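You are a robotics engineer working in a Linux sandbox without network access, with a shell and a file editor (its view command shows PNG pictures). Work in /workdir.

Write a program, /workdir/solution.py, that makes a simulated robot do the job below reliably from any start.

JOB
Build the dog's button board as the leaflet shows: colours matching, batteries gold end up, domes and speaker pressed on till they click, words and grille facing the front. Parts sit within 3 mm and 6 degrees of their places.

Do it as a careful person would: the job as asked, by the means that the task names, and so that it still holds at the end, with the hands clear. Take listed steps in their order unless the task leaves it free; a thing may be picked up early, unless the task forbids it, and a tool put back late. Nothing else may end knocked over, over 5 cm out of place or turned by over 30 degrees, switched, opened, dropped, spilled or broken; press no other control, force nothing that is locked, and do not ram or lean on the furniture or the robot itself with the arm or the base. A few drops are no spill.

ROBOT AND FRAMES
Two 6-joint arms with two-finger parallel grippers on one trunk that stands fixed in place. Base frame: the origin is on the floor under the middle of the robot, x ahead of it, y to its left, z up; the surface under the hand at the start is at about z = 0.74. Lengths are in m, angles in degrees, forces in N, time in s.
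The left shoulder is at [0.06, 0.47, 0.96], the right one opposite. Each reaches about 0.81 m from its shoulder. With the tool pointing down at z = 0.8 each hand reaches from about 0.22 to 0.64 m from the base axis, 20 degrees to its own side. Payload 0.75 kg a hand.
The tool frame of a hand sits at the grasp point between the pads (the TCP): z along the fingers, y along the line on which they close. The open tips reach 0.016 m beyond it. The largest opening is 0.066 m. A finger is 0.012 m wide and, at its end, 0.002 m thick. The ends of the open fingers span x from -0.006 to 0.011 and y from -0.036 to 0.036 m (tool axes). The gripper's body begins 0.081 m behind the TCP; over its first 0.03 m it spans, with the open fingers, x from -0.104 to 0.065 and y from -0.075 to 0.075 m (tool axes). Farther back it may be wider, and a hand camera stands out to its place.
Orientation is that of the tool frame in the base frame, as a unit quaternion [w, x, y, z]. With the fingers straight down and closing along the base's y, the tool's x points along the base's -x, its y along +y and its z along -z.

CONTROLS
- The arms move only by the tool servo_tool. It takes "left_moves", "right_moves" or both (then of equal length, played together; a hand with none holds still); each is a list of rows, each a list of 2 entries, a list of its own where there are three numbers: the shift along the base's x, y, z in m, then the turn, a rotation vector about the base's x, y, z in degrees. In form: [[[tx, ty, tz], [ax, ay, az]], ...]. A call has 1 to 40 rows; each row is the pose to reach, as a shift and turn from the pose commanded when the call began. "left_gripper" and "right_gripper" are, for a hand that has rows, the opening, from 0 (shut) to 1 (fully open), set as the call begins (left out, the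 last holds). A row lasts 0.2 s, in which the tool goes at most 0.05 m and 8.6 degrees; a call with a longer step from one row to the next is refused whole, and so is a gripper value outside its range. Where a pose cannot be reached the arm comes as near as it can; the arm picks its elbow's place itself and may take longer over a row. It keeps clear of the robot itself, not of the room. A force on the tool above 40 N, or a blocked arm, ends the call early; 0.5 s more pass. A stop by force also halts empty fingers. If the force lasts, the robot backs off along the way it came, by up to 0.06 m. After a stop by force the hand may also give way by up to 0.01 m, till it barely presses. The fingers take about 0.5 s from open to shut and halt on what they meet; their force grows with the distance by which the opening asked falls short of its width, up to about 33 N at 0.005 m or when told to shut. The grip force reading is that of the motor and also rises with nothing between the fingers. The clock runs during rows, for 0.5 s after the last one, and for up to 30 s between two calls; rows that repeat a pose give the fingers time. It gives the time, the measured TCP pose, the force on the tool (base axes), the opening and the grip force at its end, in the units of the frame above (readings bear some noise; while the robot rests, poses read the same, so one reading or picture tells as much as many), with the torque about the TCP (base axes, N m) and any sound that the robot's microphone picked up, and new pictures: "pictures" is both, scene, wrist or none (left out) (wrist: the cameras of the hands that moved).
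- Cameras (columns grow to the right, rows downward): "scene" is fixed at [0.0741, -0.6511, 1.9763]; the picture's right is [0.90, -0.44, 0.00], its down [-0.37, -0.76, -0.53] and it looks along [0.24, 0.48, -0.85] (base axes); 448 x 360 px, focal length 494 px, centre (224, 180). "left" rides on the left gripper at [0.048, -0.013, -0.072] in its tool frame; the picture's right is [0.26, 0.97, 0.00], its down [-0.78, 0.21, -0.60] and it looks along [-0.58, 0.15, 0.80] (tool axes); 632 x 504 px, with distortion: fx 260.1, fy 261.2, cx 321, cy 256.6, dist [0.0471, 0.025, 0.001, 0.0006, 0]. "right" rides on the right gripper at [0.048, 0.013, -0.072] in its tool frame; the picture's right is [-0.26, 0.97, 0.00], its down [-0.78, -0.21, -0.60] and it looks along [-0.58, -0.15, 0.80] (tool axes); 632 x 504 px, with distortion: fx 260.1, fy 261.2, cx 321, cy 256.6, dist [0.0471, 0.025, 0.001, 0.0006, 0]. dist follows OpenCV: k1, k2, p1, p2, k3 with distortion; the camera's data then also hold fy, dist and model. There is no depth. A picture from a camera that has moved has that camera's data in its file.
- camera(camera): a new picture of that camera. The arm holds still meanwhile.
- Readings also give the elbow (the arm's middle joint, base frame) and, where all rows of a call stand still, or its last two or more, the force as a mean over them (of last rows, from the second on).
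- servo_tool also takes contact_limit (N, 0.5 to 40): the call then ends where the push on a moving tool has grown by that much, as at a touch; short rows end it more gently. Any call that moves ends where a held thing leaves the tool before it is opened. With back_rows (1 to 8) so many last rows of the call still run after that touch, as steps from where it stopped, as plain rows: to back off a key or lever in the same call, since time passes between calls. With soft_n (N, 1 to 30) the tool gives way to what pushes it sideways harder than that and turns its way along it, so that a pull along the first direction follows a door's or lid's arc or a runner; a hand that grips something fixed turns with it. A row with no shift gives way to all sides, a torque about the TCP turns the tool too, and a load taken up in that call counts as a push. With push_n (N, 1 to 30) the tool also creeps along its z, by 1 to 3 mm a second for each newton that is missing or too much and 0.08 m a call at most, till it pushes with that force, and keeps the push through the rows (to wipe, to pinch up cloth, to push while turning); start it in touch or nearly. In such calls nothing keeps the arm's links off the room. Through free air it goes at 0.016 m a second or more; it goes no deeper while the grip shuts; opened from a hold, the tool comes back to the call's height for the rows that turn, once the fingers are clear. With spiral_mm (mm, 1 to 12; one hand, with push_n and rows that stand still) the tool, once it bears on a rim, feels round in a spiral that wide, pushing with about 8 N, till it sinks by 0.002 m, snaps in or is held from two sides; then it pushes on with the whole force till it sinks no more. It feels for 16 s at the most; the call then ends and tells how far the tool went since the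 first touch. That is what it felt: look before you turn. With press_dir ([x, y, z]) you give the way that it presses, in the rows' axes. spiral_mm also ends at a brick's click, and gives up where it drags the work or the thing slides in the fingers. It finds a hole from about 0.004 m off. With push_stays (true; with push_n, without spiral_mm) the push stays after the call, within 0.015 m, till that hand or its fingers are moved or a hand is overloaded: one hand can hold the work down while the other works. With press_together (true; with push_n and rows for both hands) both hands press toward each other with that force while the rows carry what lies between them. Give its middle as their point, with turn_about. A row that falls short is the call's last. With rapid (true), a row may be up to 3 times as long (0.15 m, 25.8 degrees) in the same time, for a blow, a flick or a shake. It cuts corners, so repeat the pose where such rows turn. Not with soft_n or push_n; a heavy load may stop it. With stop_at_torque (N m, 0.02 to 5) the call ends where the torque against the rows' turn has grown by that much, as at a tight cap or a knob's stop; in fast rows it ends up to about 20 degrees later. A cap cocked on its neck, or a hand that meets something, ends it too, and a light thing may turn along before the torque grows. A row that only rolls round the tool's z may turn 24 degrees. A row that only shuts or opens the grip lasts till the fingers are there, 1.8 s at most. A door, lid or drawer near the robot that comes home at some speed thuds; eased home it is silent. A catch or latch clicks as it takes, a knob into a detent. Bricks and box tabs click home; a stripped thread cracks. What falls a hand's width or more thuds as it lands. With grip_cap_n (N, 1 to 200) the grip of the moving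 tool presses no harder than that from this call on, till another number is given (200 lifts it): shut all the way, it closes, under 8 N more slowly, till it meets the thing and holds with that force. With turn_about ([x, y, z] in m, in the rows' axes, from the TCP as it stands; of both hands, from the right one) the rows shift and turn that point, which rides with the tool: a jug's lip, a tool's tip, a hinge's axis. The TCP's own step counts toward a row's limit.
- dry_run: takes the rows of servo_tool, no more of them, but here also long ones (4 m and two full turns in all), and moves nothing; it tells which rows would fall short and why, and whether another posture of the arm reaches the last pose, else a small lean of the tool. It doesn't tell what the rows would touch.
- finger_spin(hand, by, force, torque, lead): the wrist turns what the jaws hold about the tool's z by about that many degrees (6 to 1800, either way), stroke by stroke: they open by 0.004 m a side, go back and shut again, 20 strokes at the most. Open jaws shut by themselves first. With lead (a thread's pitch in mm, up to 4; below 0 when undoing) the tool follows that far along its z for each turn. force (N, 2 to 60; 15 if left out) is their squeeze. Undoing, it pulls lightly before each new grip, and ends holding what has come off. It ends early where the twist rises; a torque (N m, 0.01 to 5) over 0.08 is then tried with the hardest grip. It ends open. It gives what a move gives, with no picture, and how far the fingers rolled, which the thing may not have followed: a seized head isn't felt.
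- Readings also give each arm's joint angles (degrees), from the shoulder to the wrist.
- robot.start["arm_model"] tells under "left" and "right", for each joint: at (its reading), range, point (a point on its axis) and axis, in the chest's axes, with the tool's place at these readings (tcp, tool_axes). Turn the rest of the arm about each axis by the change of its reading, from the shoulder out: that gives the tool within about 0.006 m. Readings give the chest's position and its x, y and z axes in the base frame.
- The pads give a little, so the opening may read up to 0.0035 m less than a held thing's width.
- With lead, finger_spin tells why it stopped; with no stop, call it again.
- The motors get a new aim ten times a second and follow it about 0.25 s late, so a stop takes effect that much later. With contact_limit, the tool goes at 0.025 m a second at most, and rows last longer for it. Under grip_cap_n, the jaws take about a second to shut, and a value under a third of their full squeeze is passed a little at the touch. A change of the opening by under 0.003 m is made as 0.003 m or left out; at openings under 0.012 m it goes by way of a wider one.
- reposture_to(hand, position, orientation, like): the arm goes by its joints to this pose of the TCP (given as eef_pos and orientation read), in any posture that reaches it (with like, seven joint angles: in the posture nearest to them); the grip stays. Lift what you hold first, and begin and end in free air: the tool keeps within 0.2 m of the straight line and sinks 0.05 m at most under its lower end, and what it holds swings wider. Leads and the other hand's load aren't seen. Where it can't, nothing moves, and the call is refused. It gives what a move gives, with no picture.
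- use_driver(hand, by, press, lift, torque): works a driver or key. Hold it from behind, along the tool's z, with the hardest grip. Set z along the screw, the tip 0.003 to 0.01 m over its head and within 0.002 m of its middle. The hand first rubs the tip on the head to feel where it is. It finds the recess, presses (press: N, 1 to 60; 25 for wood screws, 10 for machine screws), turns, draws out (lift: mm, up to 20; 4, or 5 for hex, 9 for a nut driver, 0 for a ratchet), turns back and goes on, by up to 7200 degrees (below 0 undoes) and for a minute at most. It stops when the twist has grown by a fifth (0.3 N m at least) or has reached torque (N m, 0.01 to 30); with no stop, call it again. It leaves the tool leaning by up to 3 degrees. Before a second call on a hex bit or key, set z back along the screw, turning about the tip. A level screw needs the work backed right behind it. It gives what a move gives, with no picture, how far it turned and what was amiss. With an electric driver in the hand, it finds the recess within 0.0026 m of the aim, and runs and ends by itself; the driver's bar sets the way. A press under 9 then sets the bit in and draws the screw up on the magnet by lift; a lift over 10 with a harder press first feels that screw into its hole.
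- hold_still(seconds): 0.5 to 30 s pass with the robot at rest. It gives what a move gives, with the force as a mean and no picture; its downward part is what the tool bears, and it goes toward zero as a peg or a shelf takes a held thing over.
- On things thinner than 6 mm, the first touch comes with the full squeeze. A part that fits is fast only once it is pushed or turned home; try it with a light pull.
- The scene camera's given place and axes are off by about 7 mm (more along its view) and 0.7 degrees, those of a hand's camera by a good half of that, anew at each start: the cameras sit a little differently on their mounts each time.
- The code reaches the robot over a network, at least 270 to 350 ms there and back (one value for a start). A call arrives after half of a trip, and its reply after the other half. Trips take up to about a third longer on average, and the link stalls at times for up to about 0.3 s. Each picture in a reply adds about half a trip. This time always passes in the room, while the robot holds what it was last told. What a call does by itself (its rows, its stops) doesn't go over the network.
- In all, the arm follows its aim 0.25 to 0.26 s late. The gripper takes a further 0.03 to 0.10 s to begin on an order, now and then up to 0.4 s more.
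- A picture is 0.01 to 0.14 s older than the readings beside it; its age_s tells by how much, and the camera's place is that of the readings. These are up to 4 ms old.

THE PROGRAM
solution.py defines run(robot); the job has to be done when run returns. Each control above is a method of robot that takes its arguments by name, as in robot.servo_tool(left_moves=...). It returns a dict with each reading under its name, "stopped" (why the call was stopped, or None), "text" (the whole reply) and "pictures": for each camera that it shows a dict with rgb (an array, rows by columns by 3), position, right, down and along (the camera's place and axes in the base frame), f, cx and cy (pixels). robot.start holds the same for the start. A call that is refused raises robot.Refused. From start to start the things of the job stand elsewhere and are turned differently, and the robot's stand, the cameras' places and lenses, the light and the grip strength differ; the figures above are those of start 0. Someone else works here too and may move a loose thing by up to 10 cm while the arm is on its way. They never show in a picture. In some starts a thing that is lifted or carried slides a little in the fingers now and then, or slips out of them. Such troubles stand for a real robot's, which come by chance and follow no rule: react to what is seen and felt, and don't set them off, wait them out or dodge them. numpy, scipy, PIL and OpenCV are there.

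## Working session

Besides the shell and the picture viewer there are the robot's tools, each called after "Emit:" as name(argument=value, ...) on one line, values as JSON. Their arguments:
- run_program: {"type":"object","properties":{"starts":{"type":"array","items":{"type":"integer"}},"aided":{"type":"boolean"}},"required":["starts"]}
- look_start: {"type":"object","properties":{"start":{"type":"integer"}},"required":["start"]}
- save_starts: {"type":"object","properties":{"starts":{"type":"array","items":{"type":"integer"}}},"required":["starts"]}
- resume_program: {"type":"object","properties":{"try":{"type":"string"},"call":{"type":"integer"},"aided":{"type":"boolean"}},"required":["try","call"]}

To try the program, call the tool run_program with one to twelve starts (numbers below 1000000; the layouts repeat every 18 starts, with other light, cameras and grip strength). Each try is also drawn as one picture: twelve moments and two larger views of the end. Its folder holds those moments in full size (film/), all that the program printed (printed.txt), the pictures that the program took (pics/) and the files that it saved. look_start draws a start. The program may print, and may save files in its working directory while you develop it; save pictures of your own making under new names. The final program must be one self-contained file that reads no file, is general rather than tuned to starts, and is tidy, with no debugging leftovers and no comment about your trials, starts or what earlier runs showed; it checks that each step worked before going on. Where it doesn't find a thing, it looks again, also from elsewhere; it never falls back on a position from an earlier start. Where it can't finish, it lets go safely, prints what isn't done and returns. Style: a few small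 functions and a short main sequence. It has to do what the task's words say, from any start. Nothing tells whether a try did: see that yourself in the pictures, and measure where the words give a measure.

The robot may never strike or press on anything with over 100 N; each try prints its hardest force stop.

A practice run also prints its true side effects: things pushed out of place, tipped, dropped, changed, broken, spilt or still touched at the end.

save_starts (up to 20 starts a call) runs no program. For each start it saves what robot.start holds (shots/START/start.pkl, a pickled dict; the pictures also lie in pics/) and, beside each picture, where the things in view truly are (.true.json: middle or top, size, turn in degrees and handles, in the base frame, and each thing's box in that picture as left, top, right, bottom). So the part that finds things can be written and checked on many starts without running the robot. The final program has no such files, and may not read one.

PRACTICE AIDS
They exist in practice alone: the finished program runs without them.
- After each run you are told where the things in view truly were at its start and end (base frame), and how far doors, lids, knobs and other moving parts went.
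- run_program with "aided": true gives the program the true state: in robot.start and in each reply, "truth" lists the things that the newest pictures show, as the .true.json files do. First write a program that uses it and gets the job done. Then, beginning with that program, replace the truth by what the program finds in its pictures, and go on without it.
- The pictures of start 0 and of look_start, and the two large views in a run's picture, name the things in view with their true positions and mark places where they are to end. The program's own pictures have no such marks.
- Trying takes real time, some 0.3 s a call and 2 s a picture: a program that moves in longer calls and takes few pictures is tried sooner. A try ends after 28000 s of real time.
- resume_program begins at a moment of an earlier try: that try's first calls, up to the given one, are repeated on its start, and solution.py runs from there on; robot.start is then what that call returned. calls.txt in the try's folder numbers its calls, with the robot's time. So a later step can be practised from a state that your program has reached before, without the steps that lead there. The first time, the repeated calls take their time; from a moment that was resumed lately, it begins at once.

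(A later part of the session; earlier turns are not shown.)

```bash
cd /workdir && cat src/e_*.py src/f_*.py
```

```text
# ---------------------------------------------------------------- the parts

# Each part has its origin in the middle of its foot, z up its axis and x towards its back.
SOLIDS = {"base": rings((27, 0), (27, 16), (22.3, 21)),
          "battery": rings((7.75, 0), (7.75, 27)),
          "dome": rings((27, 0), (27, 18), (23, 22)),
          "speaker": block((-14, 14), (-45, 45), (0, 46), 14)}
BASE_BODY, COLLAR = rings((26.85, 0.5), (26.85, 15.5)), rings((22.3, 16), (22.3, 20.5))
GOLD_CAP, NUB = rings((7.6, 18), (7.6, 26)), rings((3.0, 26), (3.0, 27))
RADIUS = {"base": 25, "battery": 8, "dome": 25, "speaker": 17}
UPRIGHT, LYING, ON_END = np.eye(4), turn(Y, -90), turn(X, 90)
SPEAKER_TOPS = [(UPRIGHT, 46, (28, 90)), (LYING, 28, (46, 90)), (ON_END, 90, (28, 46))]
WORDS = dict(zip(COLOURS, ("WALK", "TREAT", "PLAY", "YARD", "WATER", "BED")))


@dataclass(eq=False)
class Thing:
    kind: str
    colour: str
    pose: np.ndarray
    known: bool = False         # its word or grille has been seen
    clicked: bool = False
    fitted: bool = False        # it is home in its place on the board

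    def __str__(self):
        return f"{self.colour} {self.kind}"

    @property
    def solid(self):
        return apply(self.pose, SOLIDS[self.kind])

    @property
    def middle(self):
        return apply(self.pose, SOLIDS[self.kind][:, 2].max() * np.array([0, 0, 0.5]))[0]

    @property
    def upright(self):
        return self.pose[2, 2] > 0.9

    @property
    def perched(self):
        return self.solid[:, 2].min() > SOCKET_FLOOR - 2

    @property
    def freedom(self):
        """How far a guess at its pose may be off; a battery may stand on the tray."""
        standing = self.kind != "speaker" and self.upright
        height, lean = (5, 6) if self.perched else (3 * (standing and self.kind == "battery"), 0)
        return np.array([6, 6, height, lean, lean, 10 * (not standing)])

    def overlaps(self, other):
        near = norm((self.middle - other.middle)[:2]) < sum(RADIUS[t.kind] for t in (self, other)) - 1
        return near and (self.kind == other.kind or not (self.perched and other.fitted))

    def traces(self, shot, pose):
        """The edges that it should show at a pose: points, normals, and the colour that ends there."""
        eye = apply(inv(pose), shot.pose[:3, 3])[0]
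        if self.kind == "dome":
            points, normals = shot.outline(apply(pose, SOLIDS["dome"]))
            own = apply(inv(pose), points)[:, 2] > (2 if self.fitted else -1)
            yield points[own], normals[own], self.colour
        elif self.kind == "base":
            body = np.maximum(BASE_BODY, [-99, -99, BOARD_TOP - SOCKET_FLOOR]) if self.fitted else BASE_BODY
            (outer, out), (inner, into) = shot.outline(apply(pose, body)), shot.outline(apply(pose, COLLAR))
            between = shot.project(outer)[:, None] - shot.project(inner)
            beyond, within = (between * into).sum(2).max(1) > 2.5, (between * out[:, None]).sum(2).min(0) > 2.5
            yield outer[beyond], out[beyond], self.colour
            yield inner[within], -into[within], self.colour
        elif self.kind == "battery":
            yield *shot.outline(apply(pose, GOLD_CAP)), "gold"
            if eye[2] > 0.5 * norm(eye):
                points, normals = shot.outline(apply(pose, NUB))
                yield points[::2], -normals[::2], "gold"
            elif not self.fitted:
                points, normals = shot.outline(apply(pose, SOLIDS["battery"]))
                bare = apply(inv(pose), points)[:, 2] < 16
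                yield points[bare], normals[bare], "white"
        else:
            box = SOLIDS["speaker"]
            for axis in (X, Y, Z):
                side = np.clip(eye[axis], box[:, axis].min(), box[:, axis].max())
                if abs(eye[axis] - side) > 0.2 * norm(eye):
                    points, normals = shot.outline(apply(pose, box[box[:, axis] == side]))
                    high = points[:, 2] > apply(pose, box)[:, 2].min() + 12
                    yield points[high], normals[high], "white"


def fit(thing, shots, spread, reach=6):
    """Move a thing's pose onto the edges in the pictures. Returns the share of them met in each."""
    start, shares = thing.pose, []
    for reach in (reach, 3, 2):
        seen, pose = [], thing.pose
        for shot in shots:
            parts = [(points, normals, *shot.edges(points, normals, colour, reach))
                     for points, normals, colour in thing.traces(shot, pose) if len(points)]
            points, normals, pixels, found = map(np.concatenate, zip(*parts))
            visible = shot.sees(points)
            if visible.sum() > min(len(points) / 2, 40):
                keep = found & visible
                seen.append((shot, apply(inv(pose), points[keep]), normals[keep], pixels[keep], visible.sum()))
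        if sum(len(entry[1]) for entry in seen) < max(12, 0.3 * sum(entry[-1] for entry in seen)):
            return np.zeros(len(seen))

        def misses(pose):
            return [((shot.project(apply(pose, points)) - pixels) * normals).sum(1)
                    for shot, points, normals, pixels, _ in seen]

        thing.pose = moved(start, solve(lambda v: np.concatenate(misses(moved(start, v))) / (reach / 3), spread))
        shares = [(abs(miss) < 1.2).sum() / entry[-1] for miss, entry in zip(misses(thing.pose), seen)]
    return np.array(shares)


def nearest(shots, thing):
    """The closest pictures that have a thing's place in view."""
    showing = [shot for shot in shots if shot.sees(thing.middle[None])[0]]
    return sorted(showing, key=lambda shot: norm(shot.pose[:3, 3] - thing.middle))[:9]


def colours_at(shots, points):
    """The colours of a set of points in each picture that shows them all."""
    return [shot.sample(shot.project(points)[None])[0] for shot in shots if shot.sees(points).all()]


def lying_battery(shots, cap):
    """Guesses at a battery that lies with its gold end here, the brightest body first."""
    guesses = [shift(*cap) @ turn(Z, yaw) @ LYING @ shift(z=-22) for yaw in range(0, 360, 20)]
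    body = block((7, 7), (-3, 3), (3, 15), 3)
    whiteness = [np.sum([np.percentile(seen.min(1), 20) for seen in colours_at(shots, apply(pose, body))])
                 for pose in guesses]
    return [Thing("battery", "gold", guesses[k]) for k in np.argsort(whiteness)[:-4:-1]]


def resting(kind, way, x, y, yaw=0.0):
    """The pose of a part that rests on the table in this way, with its middle over x, y."""
    points = apply(way, SOLIDS[kind])
    return shift(x, y, TABLE) @ turn(Z, yaw) @ shift(*-points[:, :2].mean(0), -points[:, 2].min()) @ way


def guesses(shots, floor):
    """Parts resting at the level of floor that the patches of colour in the pictures might be."""
    for shot, colour in product(shots, COLOURS):
        for middle, narrow, wide, _ in shot.blobs(colour, floor + 11):
            if 36 < narrow < 66 and 46 < wide < 85:
                yield from (Thing(kind, colour, shift(*middle[:2], floor)) for kind in ("dome", "base"))
    for shot, (way, height, size) in product(shots, SPEAKER_TOPS):
        for middle, *sides, yaw in shot.blobs("white", floor + height):
            if (abs(np.subtract(sides, size) - 6) < 10).all():
                yield Thing("speaker", "white", shift(z=floor - TABLE) @ resting("speaker", way, *middle[:2], yaw + 90))
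    for shot in shots:
        for middle, narrow, wide, _ in shot.blobs("gold", floor + 25):
            if 5 < narrow < 20 and wide < 26:
                yield Thing("battery", "gold", shift(*middle[:2], floor))
    for shot in shots:
        for middle, narrow, wide, _ in shot.blobs("gold", floor + 9):
            if 5 < narrow < 18 and 11 < wide < 24:
                yield from lying_battery(shots, middle - [0, 0, 1.3])


def top_matches(thing, shots):
    """Whether the top is as it should be: a dome's has its colour, a base's has not."""
    tops = colours_at(shots, apply(thing.pose, rings((17, 21))))
    coloured = [np.mean(tint(top[None], thing.colour) > 0.25 * top.max(1)) > 0.6 for top in tops]
    return thing.kind not in ("base", "dome") or (3 * sum(coloured) > len(tops)) == (thing.kind == "dome")


def wanted(thing, things):
    """Whether a thing could be one of the kit's parts that are not yet among the things."""
    alike = sum(str(other) == str(thing) for other in things)
    return alike < (6 if thing.kind == "battery" else 1) and not any(map(thing.overlaps, things))


def detect(shots, candidates, known):
    """The known things, and those of the candidates that at least two pictures agree on."""
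    found, sure = [], list(known)
    for thing in candidates:
        if wanted(thing, known) and not any(map(thing.overlaps, sure)):
            near = nearest(shots, thing)
            shares = fit(thing, near, thing.freedom)
            if (shares > 0.55).sum() >= max(2, len(shares) / 2) and top_matches(thing, near):
                found.append((shares.sum() / (len(shares) + 1), thing))
                sure += [thing] * bool(found[-1][0] > 0.62)
    things = list(known)
    for _, thing in sorted(found, key=lambda entry: -entry[0]):
        things += [thing] * wanted(thing, things)
    return things


def lettering(word):
    """A rough picture of a word, cut to its letters."""
    ink = cv2.putText(np.zeros((100, 400), np.uint8), word, (20, 75), cv2.FONT_HERSHEY_SIMPLEX, 2, 255, 9)
    x, y, width, height = cv2.boundingRect(ink)
    return ink[y:y + height, x:x + width].astype(np.float32)


def read_word(dome, shots):
    """Turn a dome's pose to suit the word on its top. Returns whether that could be read."""
    face = block((22, -22), (22, -22), (22, 22), 0.4)
    inside, inks = norm(face[:, :2], axis=1) < 21.5, []
    for shot in shots:
        eye = apply(inv(dome.pose), shot.pose[:3, 3])[0] - [0, 0, 22]
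        if eye[2] > 0.35 * norm(eye) and shot.sees(apply(dome.pose, rings((19, 22)))).all():
            rgb = shot.sample(shot.project(apply(dome.pose, face))[None])[0]
            inks.append(norm(rgb - np.median(rgb[inside], axis=0), axis=1) * inside * eye[2] / (eye @ eye))
    if not inks:
        return False
    ink = np.sum(inks, axis=0).reshape(111, 111).astype(np.float32)
    ink = np.clip(3 * ink / np.percentile(ink, 97) - 1, 0, 1)

    def turned(angle):
        return cv2.warpAffine(ink, cv2.getRotationMatrix2D((55, 55), -float(angle), 1), ink.shape)

    angle = max(np.arange(-90, 90, 0.5), key=lambda a: (np.diff(turned(a).sum(1)) ** 2).sum())
    level = turned(angle)
    rows = level.sum(1) > 0.25 * level.sum(1).max()
    word = level[rows][:, slice(*np.flatnonzero(level[rows].sum(0) > 2)[[0, -1]])]
    pattern = cv2.resize(lettering(WORDS[dome.colour]), word.shape[::-1], interpolation=cv2.INTER_AREA)
    ahead, reverse = (np.corrcoef(cv2.GaussianBlur(w, (0, 0), 1.5).ravel(), pattern.ravel())[0, 1]
                      for w in (word, word[::-1, ::-1].copy()))
    if max(ahead, reverse) < 0.3:
        return False
    dome.pose = dome.pose @ turn(Z, angle + 180 * (reverse > ahead))
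    return True


def read_grille(speaker, shots):
    """Turn the speaker's pose to suit the grille, high on its front. Returns whether that was seen."""
    flips = shift(z=23) @ np.array([UPRIGHT, turn(X, 180), turn(Y, 180), turn(Z, 180)]) @ shift(z=-23)
    face = block((-14, -14), (-32, 32), (6, 40), 0.5)
    for shot, pose in product(shots, speaker.pose @ flips):
        eye = apply(inv(pose), shot.pose[:3, 3])[0] - [-14, 0, 23]
        if -eye[0] > 0.3 * norm(eye) and shot.sees(apply(pose, face)).mean() > 0.9:
            light = shot.sample(shot.project(apply(pose, face))[None])[0].mean(1).reshape(129, 69)
            ripple = abs(light / cv2.blur(light, (1, 19)) - 1)
            low, middle, high = (np.median(ripple[:, k:k + 14].mean(1)) for k in (0, 27, 54))
            if min(middle, high) > max(0.03, 2 * low):
                speaker.pose = pose
                return True
    return False


def landmarks(shot, board, things, window):
    """Numbers and pixels of the sockets' discs, then of the things, that a picture shows well."""
    for colour, middle in discs(shot):
        if norm(middle - apply(board.pose, board.sockets[colour])[0]) < window:
            pixel = disc_pixel(shot, colour, middle)
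            if pixel is not None:
                yield list(board.sockets).index(colour), pixel
    for number, thing in enumerate(things, len(SOCKETS)):
        thing = replace(thing)
        if shot.sees(thing.solid).all() and fit(thing, [shot], (6, 6, 0, 0, 0, 0)).sum() > 0.85:
            yield number, shot.project(thing.middle)


def calibrate(arms, shots, board, things, window):
    """Find the arms' errors and the board's pose that make all the pictures agree."""
    seen = [(shot, list(landmarks(shot, board, things, window))) for shot in shots]
    seen = [(shot, *map(np.array, zip(*marks))) for shot, marks in seen if marks]
    middles = np.reshape([thing.middle for thing in things], (-1, 3))

    def misses(v):
        errors = dict(zip(arms, (v[6:24], v[24:42])))
        points = np.vstack([apply(moved(board.pose, v[:6]), SOCKETS),
                            middles + v[42:].reshape(-1, 3)])
        return np.concatenate([shot.project(points[numbers], shot.placed(errors[shot.arm])) - pixels
                               for shot, numbers, pixels in seen]).ravel() * 12 / window

    arm_spread = [0.7, 0.5, 0.4, 2.5, 2, 3] + [4, 4, 4, 0.3, 0.3, 0.3] + [2, 2, 2, 0.3, 0.3, 0]
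    v = solve(misses, [20, 20, 0.3, 0, 0, 5] + 2 * arm_spread + len(things) * [10, 10, 0])
    board.pose, arms[0].errors, arms[1].errors = moved(board.pose, v[:6]), v[6:24], v[24:42]
    for shot in shots:
        shot.pose = shot.placed(shot.arm.errors)


# ---------------------------------------------------------------- room to move

CELL = 2.0
GRID = np.stack(np.meshgrid(np.arange(100, 940, CELL), np.arange(-660, 760, CELL), indexing="ij"), -1)
MARGINS = (0, 2, 5, 9, 14)
PALM = np.vstack([block((-35, 20), (-75, 75), (-73, -97), 15), block((38, 65), (-26, 26), (-70, -95), 14),
                  block((-104, -60), (-22, 22), (-88, -135), 15), block((-38, 38), (-38, 38), (-100, -230), 26)])


def hand(opening):
    return np.vstack([*fingers(opening), PALM])


def raise_to(heights, points):
    """Enter a convex body into a height map."""
    hull = cv2.convexHull(np.round((points[:, 1::-1] - GRID[0, 0, ::-1]) / CELL).astype(np.int32))
    inside = cv2.fillConvexPoly(np.zeros(heights.shape, np.uint8), hull, 1) > 0
    heights[inside] = np.maximum(heights[inside], points[:, 2].max())


def fixtures(leaflet):
    """Heights of the table, the robot's stand and the leaflet that leans behind the board."""
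    local = (GRID - leaflet[:2, 3]) @ leaflet[:2, :2]
    heights = TABLE + np.clip(1.6 * (local[..., 0] + 5), 0, 330) * (abs(local[..., 1]) < 212)
    heights[GRID[..., 0] < 178] = 836
    heights[np.hypot(GRID[..., 0] - 60, abs(GRID[..., 1]) - 470) < 110] = 1000
    return heights


def average(shots, images, points):
    """For each point, the mean of the images at its pixels; NaN where no picture shows it."""
    total = np.zeros((len(points), 2))
    rows = np.resize(points, (len(points) // 1000 + 1, 1000, 3))
    for shot, image in zip(shots, images):
        image = np.dstack([image * shot.clear, shot.clear]).astype(np.float32)
        total += shot.sample(shot.project(rows), image).reshape(-1, 2)[:len(points)]
    return total[:, 0] / np.where(total[:, 1] > 0.5, total[:, 1], np.nan)


def find_leaflet(shots, board):
    """The pose of the leaflet's foot, from its white edge behind the board."""
    xs, ys = np.arange(104, 220), np.arange(-300, 301, 4)
    points = apply(board, np.array(list(product(xs, ys, [0]))))
    light = average(shots, [tint(shot.rgb, "white") for shot in shots], points).reshape(len(xs), -1)
    edge = light[4:] > 1.15 * light[:-4]
    fronts = xs[2 + (edge & (light[4:] > 1.1)).argmax(0)]
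    left, right = (np.median(fronts[abs(ys - y) < 70]) for y in (100, -100))
    foot = np.interp(ys, (-300, 300), (2 * right - left, 2 * left - right))
    along = (edge & (abs(xs[2:-2, None] - foot) < 6)).any(0)
    cover = np.convolve(along, np.ones(103), "same")
    if cover.max() < 60:
        raise Trouble("the leaflet was not found")
    middle = np.median(ys[cover == cover.max()])
    return board @ shift((left + right) / 2, middle) @ turn(Z, np.degrees((right - left) / 200))


def find_clutter(shots, board, leaflet, things):
    """Where the table is bare, and the heights of what stands on it besides the parts."""
    greys, colours = [], []
    for shot in shots:
        light, coloured = shot.rgb.max(-1), np.ptp(shot.rgb, axis=-1) > 0.27 * shot.rgb.max(-1)
        odd, coloured = np.uint8(coloured | (light < 0.6) | (light > 1.35)), np.uint8(coloured)
        for thing, mask in product(things, (odd, coloured)):
            shot.blank(mask, 1.15 * (thing.solid - thing.middle) + thing.middle)
        shot.blank(coloured, apply(board, BOARD))
        greys.append(1 - odd)
        colours.append(coloured)
    cells, heights = np.dstack([GRID, np.full(GRID.shape[:2], TABLE)]), fixtures(leaflet)
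    raise_to(heights, apply(board, BOARD))
    grey = average(shots, greys, cells.reshape(-1, 3)).reshape(heights.shape)
    bare = cv2.medianBlur(np.uint8(grey > 0.4), 5) > 0
    across, along = np.moveaxis(apply(inv(board), cells)[..., :2], -1, 0)
    edge = next(x for x in range(-150, -400, -2) if bare[(abs(across - x) < 2) & (abs(along) < 300)].mean() < 0.2)
    solid = ~bare & (across > edge + 4) & (heights == TABLE)
    clutter = TABLE + solid * np.where(np.isnan(grey), 120, 7)
    for height in range(12, 130, 12):
        solid[solid] = average(shots, colours, cells[solid] + [0, 0, height]) > 0.7
        body = cv2.morphologyEx(np.uint8(solid), cv2.MORPH_OPEN, None)
        clutter = np.maximum(clutter, cv2.dilate(body, None, iterations=height // 30) * (TABLE + height + 12))
    patches = cv2.connectedComponents(np.uint8(bare & (across > edge) & (heights == TABLE)), connectivity=4)[1]
    beside = patches[(np.hypot(across, along) < 250) & (patches > 0)]
    return np.isin(patches, beside), clutter


class Terrain:
    """A height map that tells how much room the hand has."""

    def __init__(self, heights):
        self.heights = heights
        sizes = [1 + 2 * round(margin / CELL) for margin in MARGINS]
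        self.levels = [cv2.dilate(np.float32(heights), cv2.getStructuringElement(cv2.MORPH_ELLIPSE, (s, s))).ravel()
                       for s in sizes]

    def room(self, poses, points, headroom=np.inf):
        """The widest margin that points of the tool keep at each pose; -1 where they touch."""
        world = apply(poses.astype(np.float32), points.astype(np.float32))
        i, j = (np.clip(((world[..., k] - GRID[0, 0, k]) / CELL + 0.5).astype(int), 0, GRID.shape[k] - 1)
                for k in (X, Y))
        cells, room = i * GRID.shape[1] + j, np.full(poses.shape[:-2], -1.0)
        for margin, level in zip(MARGINS, self.levels):
            room[(world[..., 2] > level[cells] + np.minimum(margin, headroom)).all(-1)] = margin
        return room


def raised(arm, pose, height, back=0.0):
    """The pose higher up, drawn towards the shoulder by back and as far as the reach demands."""
    wrist = pose[:3, 3] - HAND * pose[:3, 2] + [0, 0, height] - arm.shoulder
    out = norm(wrist[:2])
    limit = np.sqrt(max(596 ** 2 - wrist[2] ** 2, 0))
    return shift(*wrist[:2] * (min(out - back, limit) / out - 1), height) @ pose


def route(arm, terrain, end, points):
    """The lowest clear way to a pose: up, across and down."""
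    start = arm.tool()
    halfway = arm.path(start, end, 10)
    halfway = halfway[len(halfway) // 2]
    for margin in (14, 5):
        for height, back in sorted(product((0, 15, 30, 50, 75, 105, 140, 190), (0, 70, 150)), key=sum):
            level = min(start[2, 3], end[2, 3]) + height
            stops = [raised(arm, pose, max(level - pose[2, 3], 0), b)
                     for pose, b in ((start, 0), (halfway, back), (end, 0))]
            way = np.concatenate([arm.path(*stops[:2], 12), arm.path(*stops[1:], 12)])
            q = arm.joints(way)
            if abs(np.diff(q, axis=0)).max() < 30 and terrain.room(way, points).min() >= margin:
                return stops + [end]
    raise Trouble("there is no clear way to a place")


def lookout(arm, terrain, target, distance, azimuth, tilt, ray):
    """A clear pose, near the one asked for, whose camera has the target at `ray` degrees from the fingers."""
    options = np.array(list(product((1, 1.2, 1.45), range(-60, 61, 15), range(-10, 41, 5), (0, 15, 28))))
    scale, more_swing, more_tilt, more_ray = options.T
    sight = turn(Y, -np.minimum(ray + more_ray, 40))[:, :3, 2] * (distance * scale)[:, None]
    poses = (shift(*target) @ downward(azimuth + more_swing, tilt + more_tilt)
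             @ shift(*(np.array([-48, 0, 72]) - sight).T))
    cost = 60 * (scale - 1) + abs(more_swing) / 2 + abs(more_tilt) + more_ray / 2
    reachable = ~np.isnan(arm.joints(poses)[:, 0])
    poses, cost = poses[reachable], cost[reachable]
    clear = terrain.room(poses, hand(OPEN)) >= 14
    if not clear.any():
        raise Trouble("there is no place to look from")
    return poses[clear][cost[clear].argmin()]
```

```bash
cd /workdir && cat src/g_*.py src/h_*.py
```

```text
# ---------------------------------------------------------------- choosing grips

PAD = shift(-2.5, 0, -13)       # the tool, from the middle of the fingertips
GRIP_HEIGHTS = {"base": [12.5], "battery": [21.0, 14.0], "dome": [10.0]}
WAYS = {"base": [UPRIGHT], "dome": [UPRIGHT], "battery": [UPRIGHT, LYING],
        "speaker": [UPRIGHT, ON_END, inv(ON_END)]}


@dataclass
class Move:
    arm: Arm
    grip: np.ndarray        # the tool's pose in the part's frame
    width: float
    target: np.ndarray      # the part's pose where it is let go
    final: bool
    cost: float


def grips(kind):
    """Poses of the tool in a part's frame, and the part's width between the fingers."""
    if kind != "speaker":
        tilts = range(-150, 151, 5) if kind == "battery" else range(-45, 51, 5)
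        height, azimuth, tilt = np.array(list(product(GRIP_HEIGHTS[kind], range(0, 360, 10), tilts))).T
        poses = shift(z=height) @ downward(azimuth, tilt) @ PAD
        return poses, np.full(len(poses), np.ptp(SOLIDS[kind][:, 0]))
    offset, azimuth, tilt = np.array(list(product((-30, -15, 0, 15, 30), (90, -90), range(-180, 180, 10)))).T
    across_faces = shift(0, offset, 27) @ downward(azimuth, tilt) @ PAD
    across_height = shift(0, offset, 23) @ turn(Y, 90) @ downward(azimuth, tilt) @ PAD
    return np.concatenate([across_faces, across_height]), np.repeat([28.0, 46.0], len(offset))


def jaws(width):
    """How far to open for a part of this width."""
    return min(width + 14, OPEN)


def effort(arm, terrain, tools, width):
    """How awkward each pose of the tool is for an arm; inf where it is out of reach or touches."""
    q, costs = arm.joints(tools), np.full(len(tools), np.inf)
    reachable = np.flatnonzero((q[:, 2] > LOWEST[2] + 2) & (abs(q[:, 5]) < 160))
    for k in np.array_split(reachable, 1 + len(reachable) // 2000):
        palm = terrain.room(tools[k], PALM)
        k, palm = k[palm >= 5], palm[palm >= 5]
        tips = terrain.room(tools[k], np.vstack(fingers(jaws(width))), headroom=0.5)
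        stretch, lean = np.clip(48 - q[k, 2], 0, None) / 10, 3 * (1 + tools[k, 2, 2])
        costs[k] = np.where(tips >= 2, stretch + lean + abs(q[k, 5]) / 300 + 8 / (palm + 3) + 6 / (tips + 3), np.inf)
    return costs


def efforts(arms, terrain, places, poses, widths):
    """The effort for each place of a part, each arm and each grip."""
    costs = np.full((len(places), len(arms), len(poses)), np.inf)
    upwards = np.einsum("pi,gij->pgj", places[:, 2, :3], poses[:, :3, :3])
    for width in set(widths):
        p, g = np.nonzero((upwards[..., Z] < -0.45) & (abs(upwards[..., Y]) < 0.22) & (widths == width))
        tools = places[p] @ poses[g]
        keys = (tools.reshape(-1, 16) @ np.sqrt(np.arange(2, 18))).round(6)
        _, first, same = np.unique(keys, return_index=True, return_inverse=True)
        for a, arm in enumerate(arms):
            costs[p, a, g] = effort(arm, terrain, tools[first], width)[same]
    pads = (poses @ inv(PAD))[:, :3, 3]
    return costs + abs(pads[:, 1]) / 100 + (pads[:, 2].max() - pads[:, 2]) / 20


def free_spots(bare, heights, size, arms):
    """Places with room for a part: many between the arms, and a few nearer to each."""
    room = CELL * cv2.distanceTransform(np.uint8(bare & (heights <= TABLE)), cv2.DIST_L2, 5)
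    reach = np.array([norm(GRID - arm.shoulder[:2], axis=-1) for arm in arms])
    spots = []
    for distance in [reach.max(0)] * 14 + [abs(reach[0] - 480), abs(reach[1] - 480)] * 3:
        merit = np.where(room > size + 4, 2 * np.minimum(room, size + 14) - distance, -np.inf)
        if merit.max() > -np.inf:
            spots.append(GRID.reshape(-1, 2)[merit.argmax()])
            room[norm(GRID - spots[-1], axis=-1) < 22] = 0
    return spots


def plan(bench, thing, goals, extra=0.0, relay=True):
    """The next move on a part's cheapest way to one of the goals, by way of the table if need be."""
    poses, widths = grips(thing.kind)
    terrain = bench.terrain(thing)
    picking = efforts(bench.arms, terrain, thing.pose[None], poses, widths)[0]
    onward = efforts(bench.arms, terrain, goals, poses, widths)
    onward += np.reshape(extra, (-1, 1, 1))
    places = goals
    if relay and (picking + onward).min() > 8:
        ways = WAYS[thing.kind][:1 if thing.upright else None]
        spots = free_spots(bench.bare, terrain.heights, 48 if thing.kind == "speaker" else RADIUS[thing.kind] + 2, bench.arms)
        yaws = range(0, 360, 20 if thing.kind == "speaker" else 10)
        rests = np.array([resting(thing.kind, way, *spot, yaw) for way, spot, yaw in product(ways, spots, yaws)])
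        staging, direct = efforts(bench.arms, terrain, rests, poses, widths), onward
        for _ in range(3):
            to_go = 3 + (staging + onward.min(0)).min((1, 2), keepdims=True)
            onward = np.concatenate([direct, staging + to_go])
        places = np.concatenate([goals, rests])
    total = picking + onward
    p, a, g = np.unravel_index(total.argmin(), total.shape)
    return Move(bench.arms[a], poses[g], widths[g], places[p], p < len(goals), total[p, a, g])


# ---------------------------------------------------------------- the work bench

# Views for the left arm, mirrored for the right: x and y from the board, distance, azimuth, tilt, ray.
BOARD_VIEWS = [(-21, 0, 300, 40, 0, 30), (-21, 0, 260, 5, -5, 38), (-21, 0, 230, -15, 15, 8),
               (-21, 0, 250, -45, 28, 8), (-21, 0, 280, -45, -20, 40), (-21, 0, 250, -80, 20, 8),
               (-21, 0, 250, -95, 0, 36), (-21, 0, 260, -145, -15, 8)]
TABLE_VIEWS = [(-200, 40, 280, -20, -20, 12), (-190, 130, 260, 15, 5, 10), (-200, 230, 300, -10, -20, 12),
               (-190, 300, 260, 10, 0, 14), (-190, 400, 300, -25, -20, 12), (-70, 370, 280, 20, -20, 12),
               (-60, 220, 260, 0, -15, 12), (50, 250, 280, 10, 0, 10), (110, 380, 300, -20, -15, 14)]
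SEATS = {"base": 0.0, "battery": 6.0, "dome": 16.0}     # a part's foot above its socket's floor
SLOT = np.array([78.15, 0.0, SOCKET_FLOOR - TABLE])
COUNTS = {"base": 6, "battery": 6, "dome": 6, "speaker": 1}


class Board:
    """The board, its sockets by colour, and the parts fitted to it, which move with it."""

    def __init__(self, pose, sockets):
        self.pose, self.sockets, self.parts = pose, sockets, []

    def traces(self, shot, pose):
        for colour, socket in self.sockets.items():
            stack = [part for part in self.parts if part.colour == colour]
            if stack:
                yield from stack[-1].traces(shot, pose @ shift(*socket) @ shift(z=SEATS[stack[-1].kind]))
            else:
                yield *shot.outline(apply(pose, socket + DISC)), colour

    def follow(self, shots):
        """Keep up with the board as it slides. Returns False if the pictures show that it has gone."""
        before = self.pose
        shares = fit(self, shots, (2, 2, 0.5, 0, 0, 1), 12)
        found = max(shares, default=0) > 0.35
        self.pose = shift(z=before[2, 3] - self.pose[2, 3]) @ self.pose if found else before
        for part in self.parts:
            part.pose = self.pose @ inv(before) @ part.pose
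        return found or not len(shares)

    def covers(self, thing):
        return (abs(apply(inv(self.pose), thing.middle)[0, :2]) < BOARD[-1, :2]).all()

    def seats(self, thing):
        """The free poses in which a part would be in its place."""
        if thing.kind == "speaker":
            return self.pose[None] @ shift(*SLOT)
        taken = [part.pose[:3, 3] for part in self.parts if part.kind == thing.kind and part is not thing]
        seats = [self.pose @ shift(*socket) @ shift(z=SEATS[thing.kind])
                 for colour, socket in self.sockets.items() if thing.colour in (colour, "gold")]
        yaws = [0] if thing.kind == "dome" else range(0, 360, 10)
        return np.array([seat @ turn(Z, yaw) for seat in seats for yaw in yaws
                         if all(norm(seat[:3, 3] - place) > 20 for place in taken)])

    def seat(self, thing):
        """The seat that is nearest to a part."""
        return min(self.seats(thing), key=lambda seat: norm(gap(seat, thing.pose)))

    def holds(self, thing):
        """Whether a part is in its place."""
        miss = gap(self.seat(thing), thing.pose)
        turned = thing.kind in ("dome", "speaker") and (abs(miss[5]) > 4 or not thing.known)
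        return norm(miss[:3]) < 2.5 and norm(miss[3:5]) < (8 if thing.kind == "battery" else 3.5) and not turned


class Bench:
    """The two arms, and what is known of the table before them."""

    def __init__(self, robot):
        self.arms = [Arm(robot, side) for side in ("left", "right")]
        self.busy = set(self.arms)
        self.things, self.leaflet = [], None
        self.heights = np.full(GRID.shape[:2], TABLE + 210)
        for arm in self.arms:
            arm.reset()

    def terrain(self, *without):
        heights = self.heights.copy()
        if self.leaflet is not None:
            raise_to(heights, apply(self.board.pose, BOARD))
        for thing in self.things:
            if thing not in without:
                raise_to(heights, thing.solid)
        return Terrain(heights)

    def park(self, arm):
        home = shift(330, arm.shoulder[1], 1030) @ downward(0, 0)
        arm.move(*route(arm, self.terrain(), home, hand(OPEN)), step=40)
        self.busy.discard(arm)

    def go(self, arm, pose, terrain, points, **options):
        """Take one arm to a pose, with the other out of its way."""
        for other in self.busy - {arm}:
            self.park(other)
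        self.busy.add(arm)
        arm.trim = np.zeros(6)
        arm.move(*route(arm, terrain, pose, points), step=40, **options)

    def look(self, arm, target, distance, azimuth, tilt, ray):
        terrain = self.terrain()
        pose = lookout(arm, terrain, target, distance, azimuth, tilt, ray)
        self.go(arm, pose, terrain, hand(OPEN), opening=OPEN)
        shot = Shot(arm)
        return shot if self.leaflet is None else shot.without(apply(self.leaflet, LEAFLET))

    def tour(self, views):
        """Pictures from both hands of the places round the board."""
        shots = []
        for arm, side in zip(self.arms, (1, -1)):
            for x, y, distance, azimuth, tilt, ray in views:
                with suppress(Trouble):
                    target = apply(self.board.pose, np.array([x, side * y, 0]))[0]
                    shots.append(self.look(arm, target, distance, side * azimuth, tilt, ray))
        return shots

    def circle(self, target, distance):
        """Pictures of a place from four sides."""
        arm, shots = min(self.arms, key=lambda arm: norm(arm.shoulder - target)), []
        for swing, tilt, ray in ((0, 15, 10), (50, 0, 28), (0, -15, 10), (-50, 0, 28)):
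            with suppress(Trouble):
                shots.append(self.look(arm, target, distance, arm.heading(target) + swing, tilt, ray))
        return shots

    def find_board(self):
        for distance, y, x in product((380, 440), (70, -60, 200), (490, 400, 580)):
            with suppress(Trouble):
                found = spot_board(self.look(self.arms[0], np.array([x, y, TABLE]), distance, -15, 15, 8))
                if found:
                    return Board(*found)
        raise Trouble("the board was not found")

    def survey(self):
        """Look the table over, calibrate the arms on it, and find the parts."""
        board = self.board = self.find_board()
        self.heights = np.maximum(fixtures(board.pose @ shift(120)), TABLE + 100)
        shots = self.tour(BOARD_VIEWS + TABLE_VIEWS)
        for window in (40, 8):
            calibrate(self.arms, shots, board, [], window)
        leaflet = inv(board.pose) @ find_leaflet(shots, board.pose)
        shots = [shot.without(apply(board.pose @ leaflet, LEAFLET)) for shot in shots]
        self.things = detect(shots, guesses(shots, TABLE), [])
        calibrate(self.arms, shots, board, [thing for thing in self.things if thing.kind in ("base", "dome")], 6)
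        self.leaflet = board.pose @ leaflet
        self.update(shots)
        self.bare, clutter = find_clutter(shots, board.pose, self.leaflet, self.things)
        self.heights = np.maximum(clutter, fixtures(self.leaflet))

    def update(self, shots):
        """Bring the list of loose parts into line with new pictures."""
        self.board.follow(shots)
        for thing in [thing for thing in self.things if not thing.fitted]:
            shares = fit(thing, nearest(shots, thing), thing.freedom)
            if len(shares) > 1 and shares.max() < 0.5:
                self.things.remove(thing)
        perched = [thing for floor in (BOARD_TOP - 3, BOARD_TOP + 12) for thing in guesses(shots, floor)]
        self.things = detect(shots, [*guesses(shots, TABLE), *filter(self.board.covers, perched)], self.things)
        for thing in self.things:
            if thing.kind == "dome" and not thing.fitted:
                thing.known |= read_word(thing, nearest(shots, thing))

    def missing(self, kind):
        return COUNTS[kind] - sum(thing.kind == kind for thing in self.things)

    def search(self, kind, place):
        """Look for the missing parts of a kind: round a place first, then all over the table."""
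        looks = (lambda: self.circle(place, 240), lambda: self.tour(BOARD_VIEWS[2::2] + TABLE_VIEWS))
        for look in looks:
            if self.missing(kind):
                self.update(look())
```

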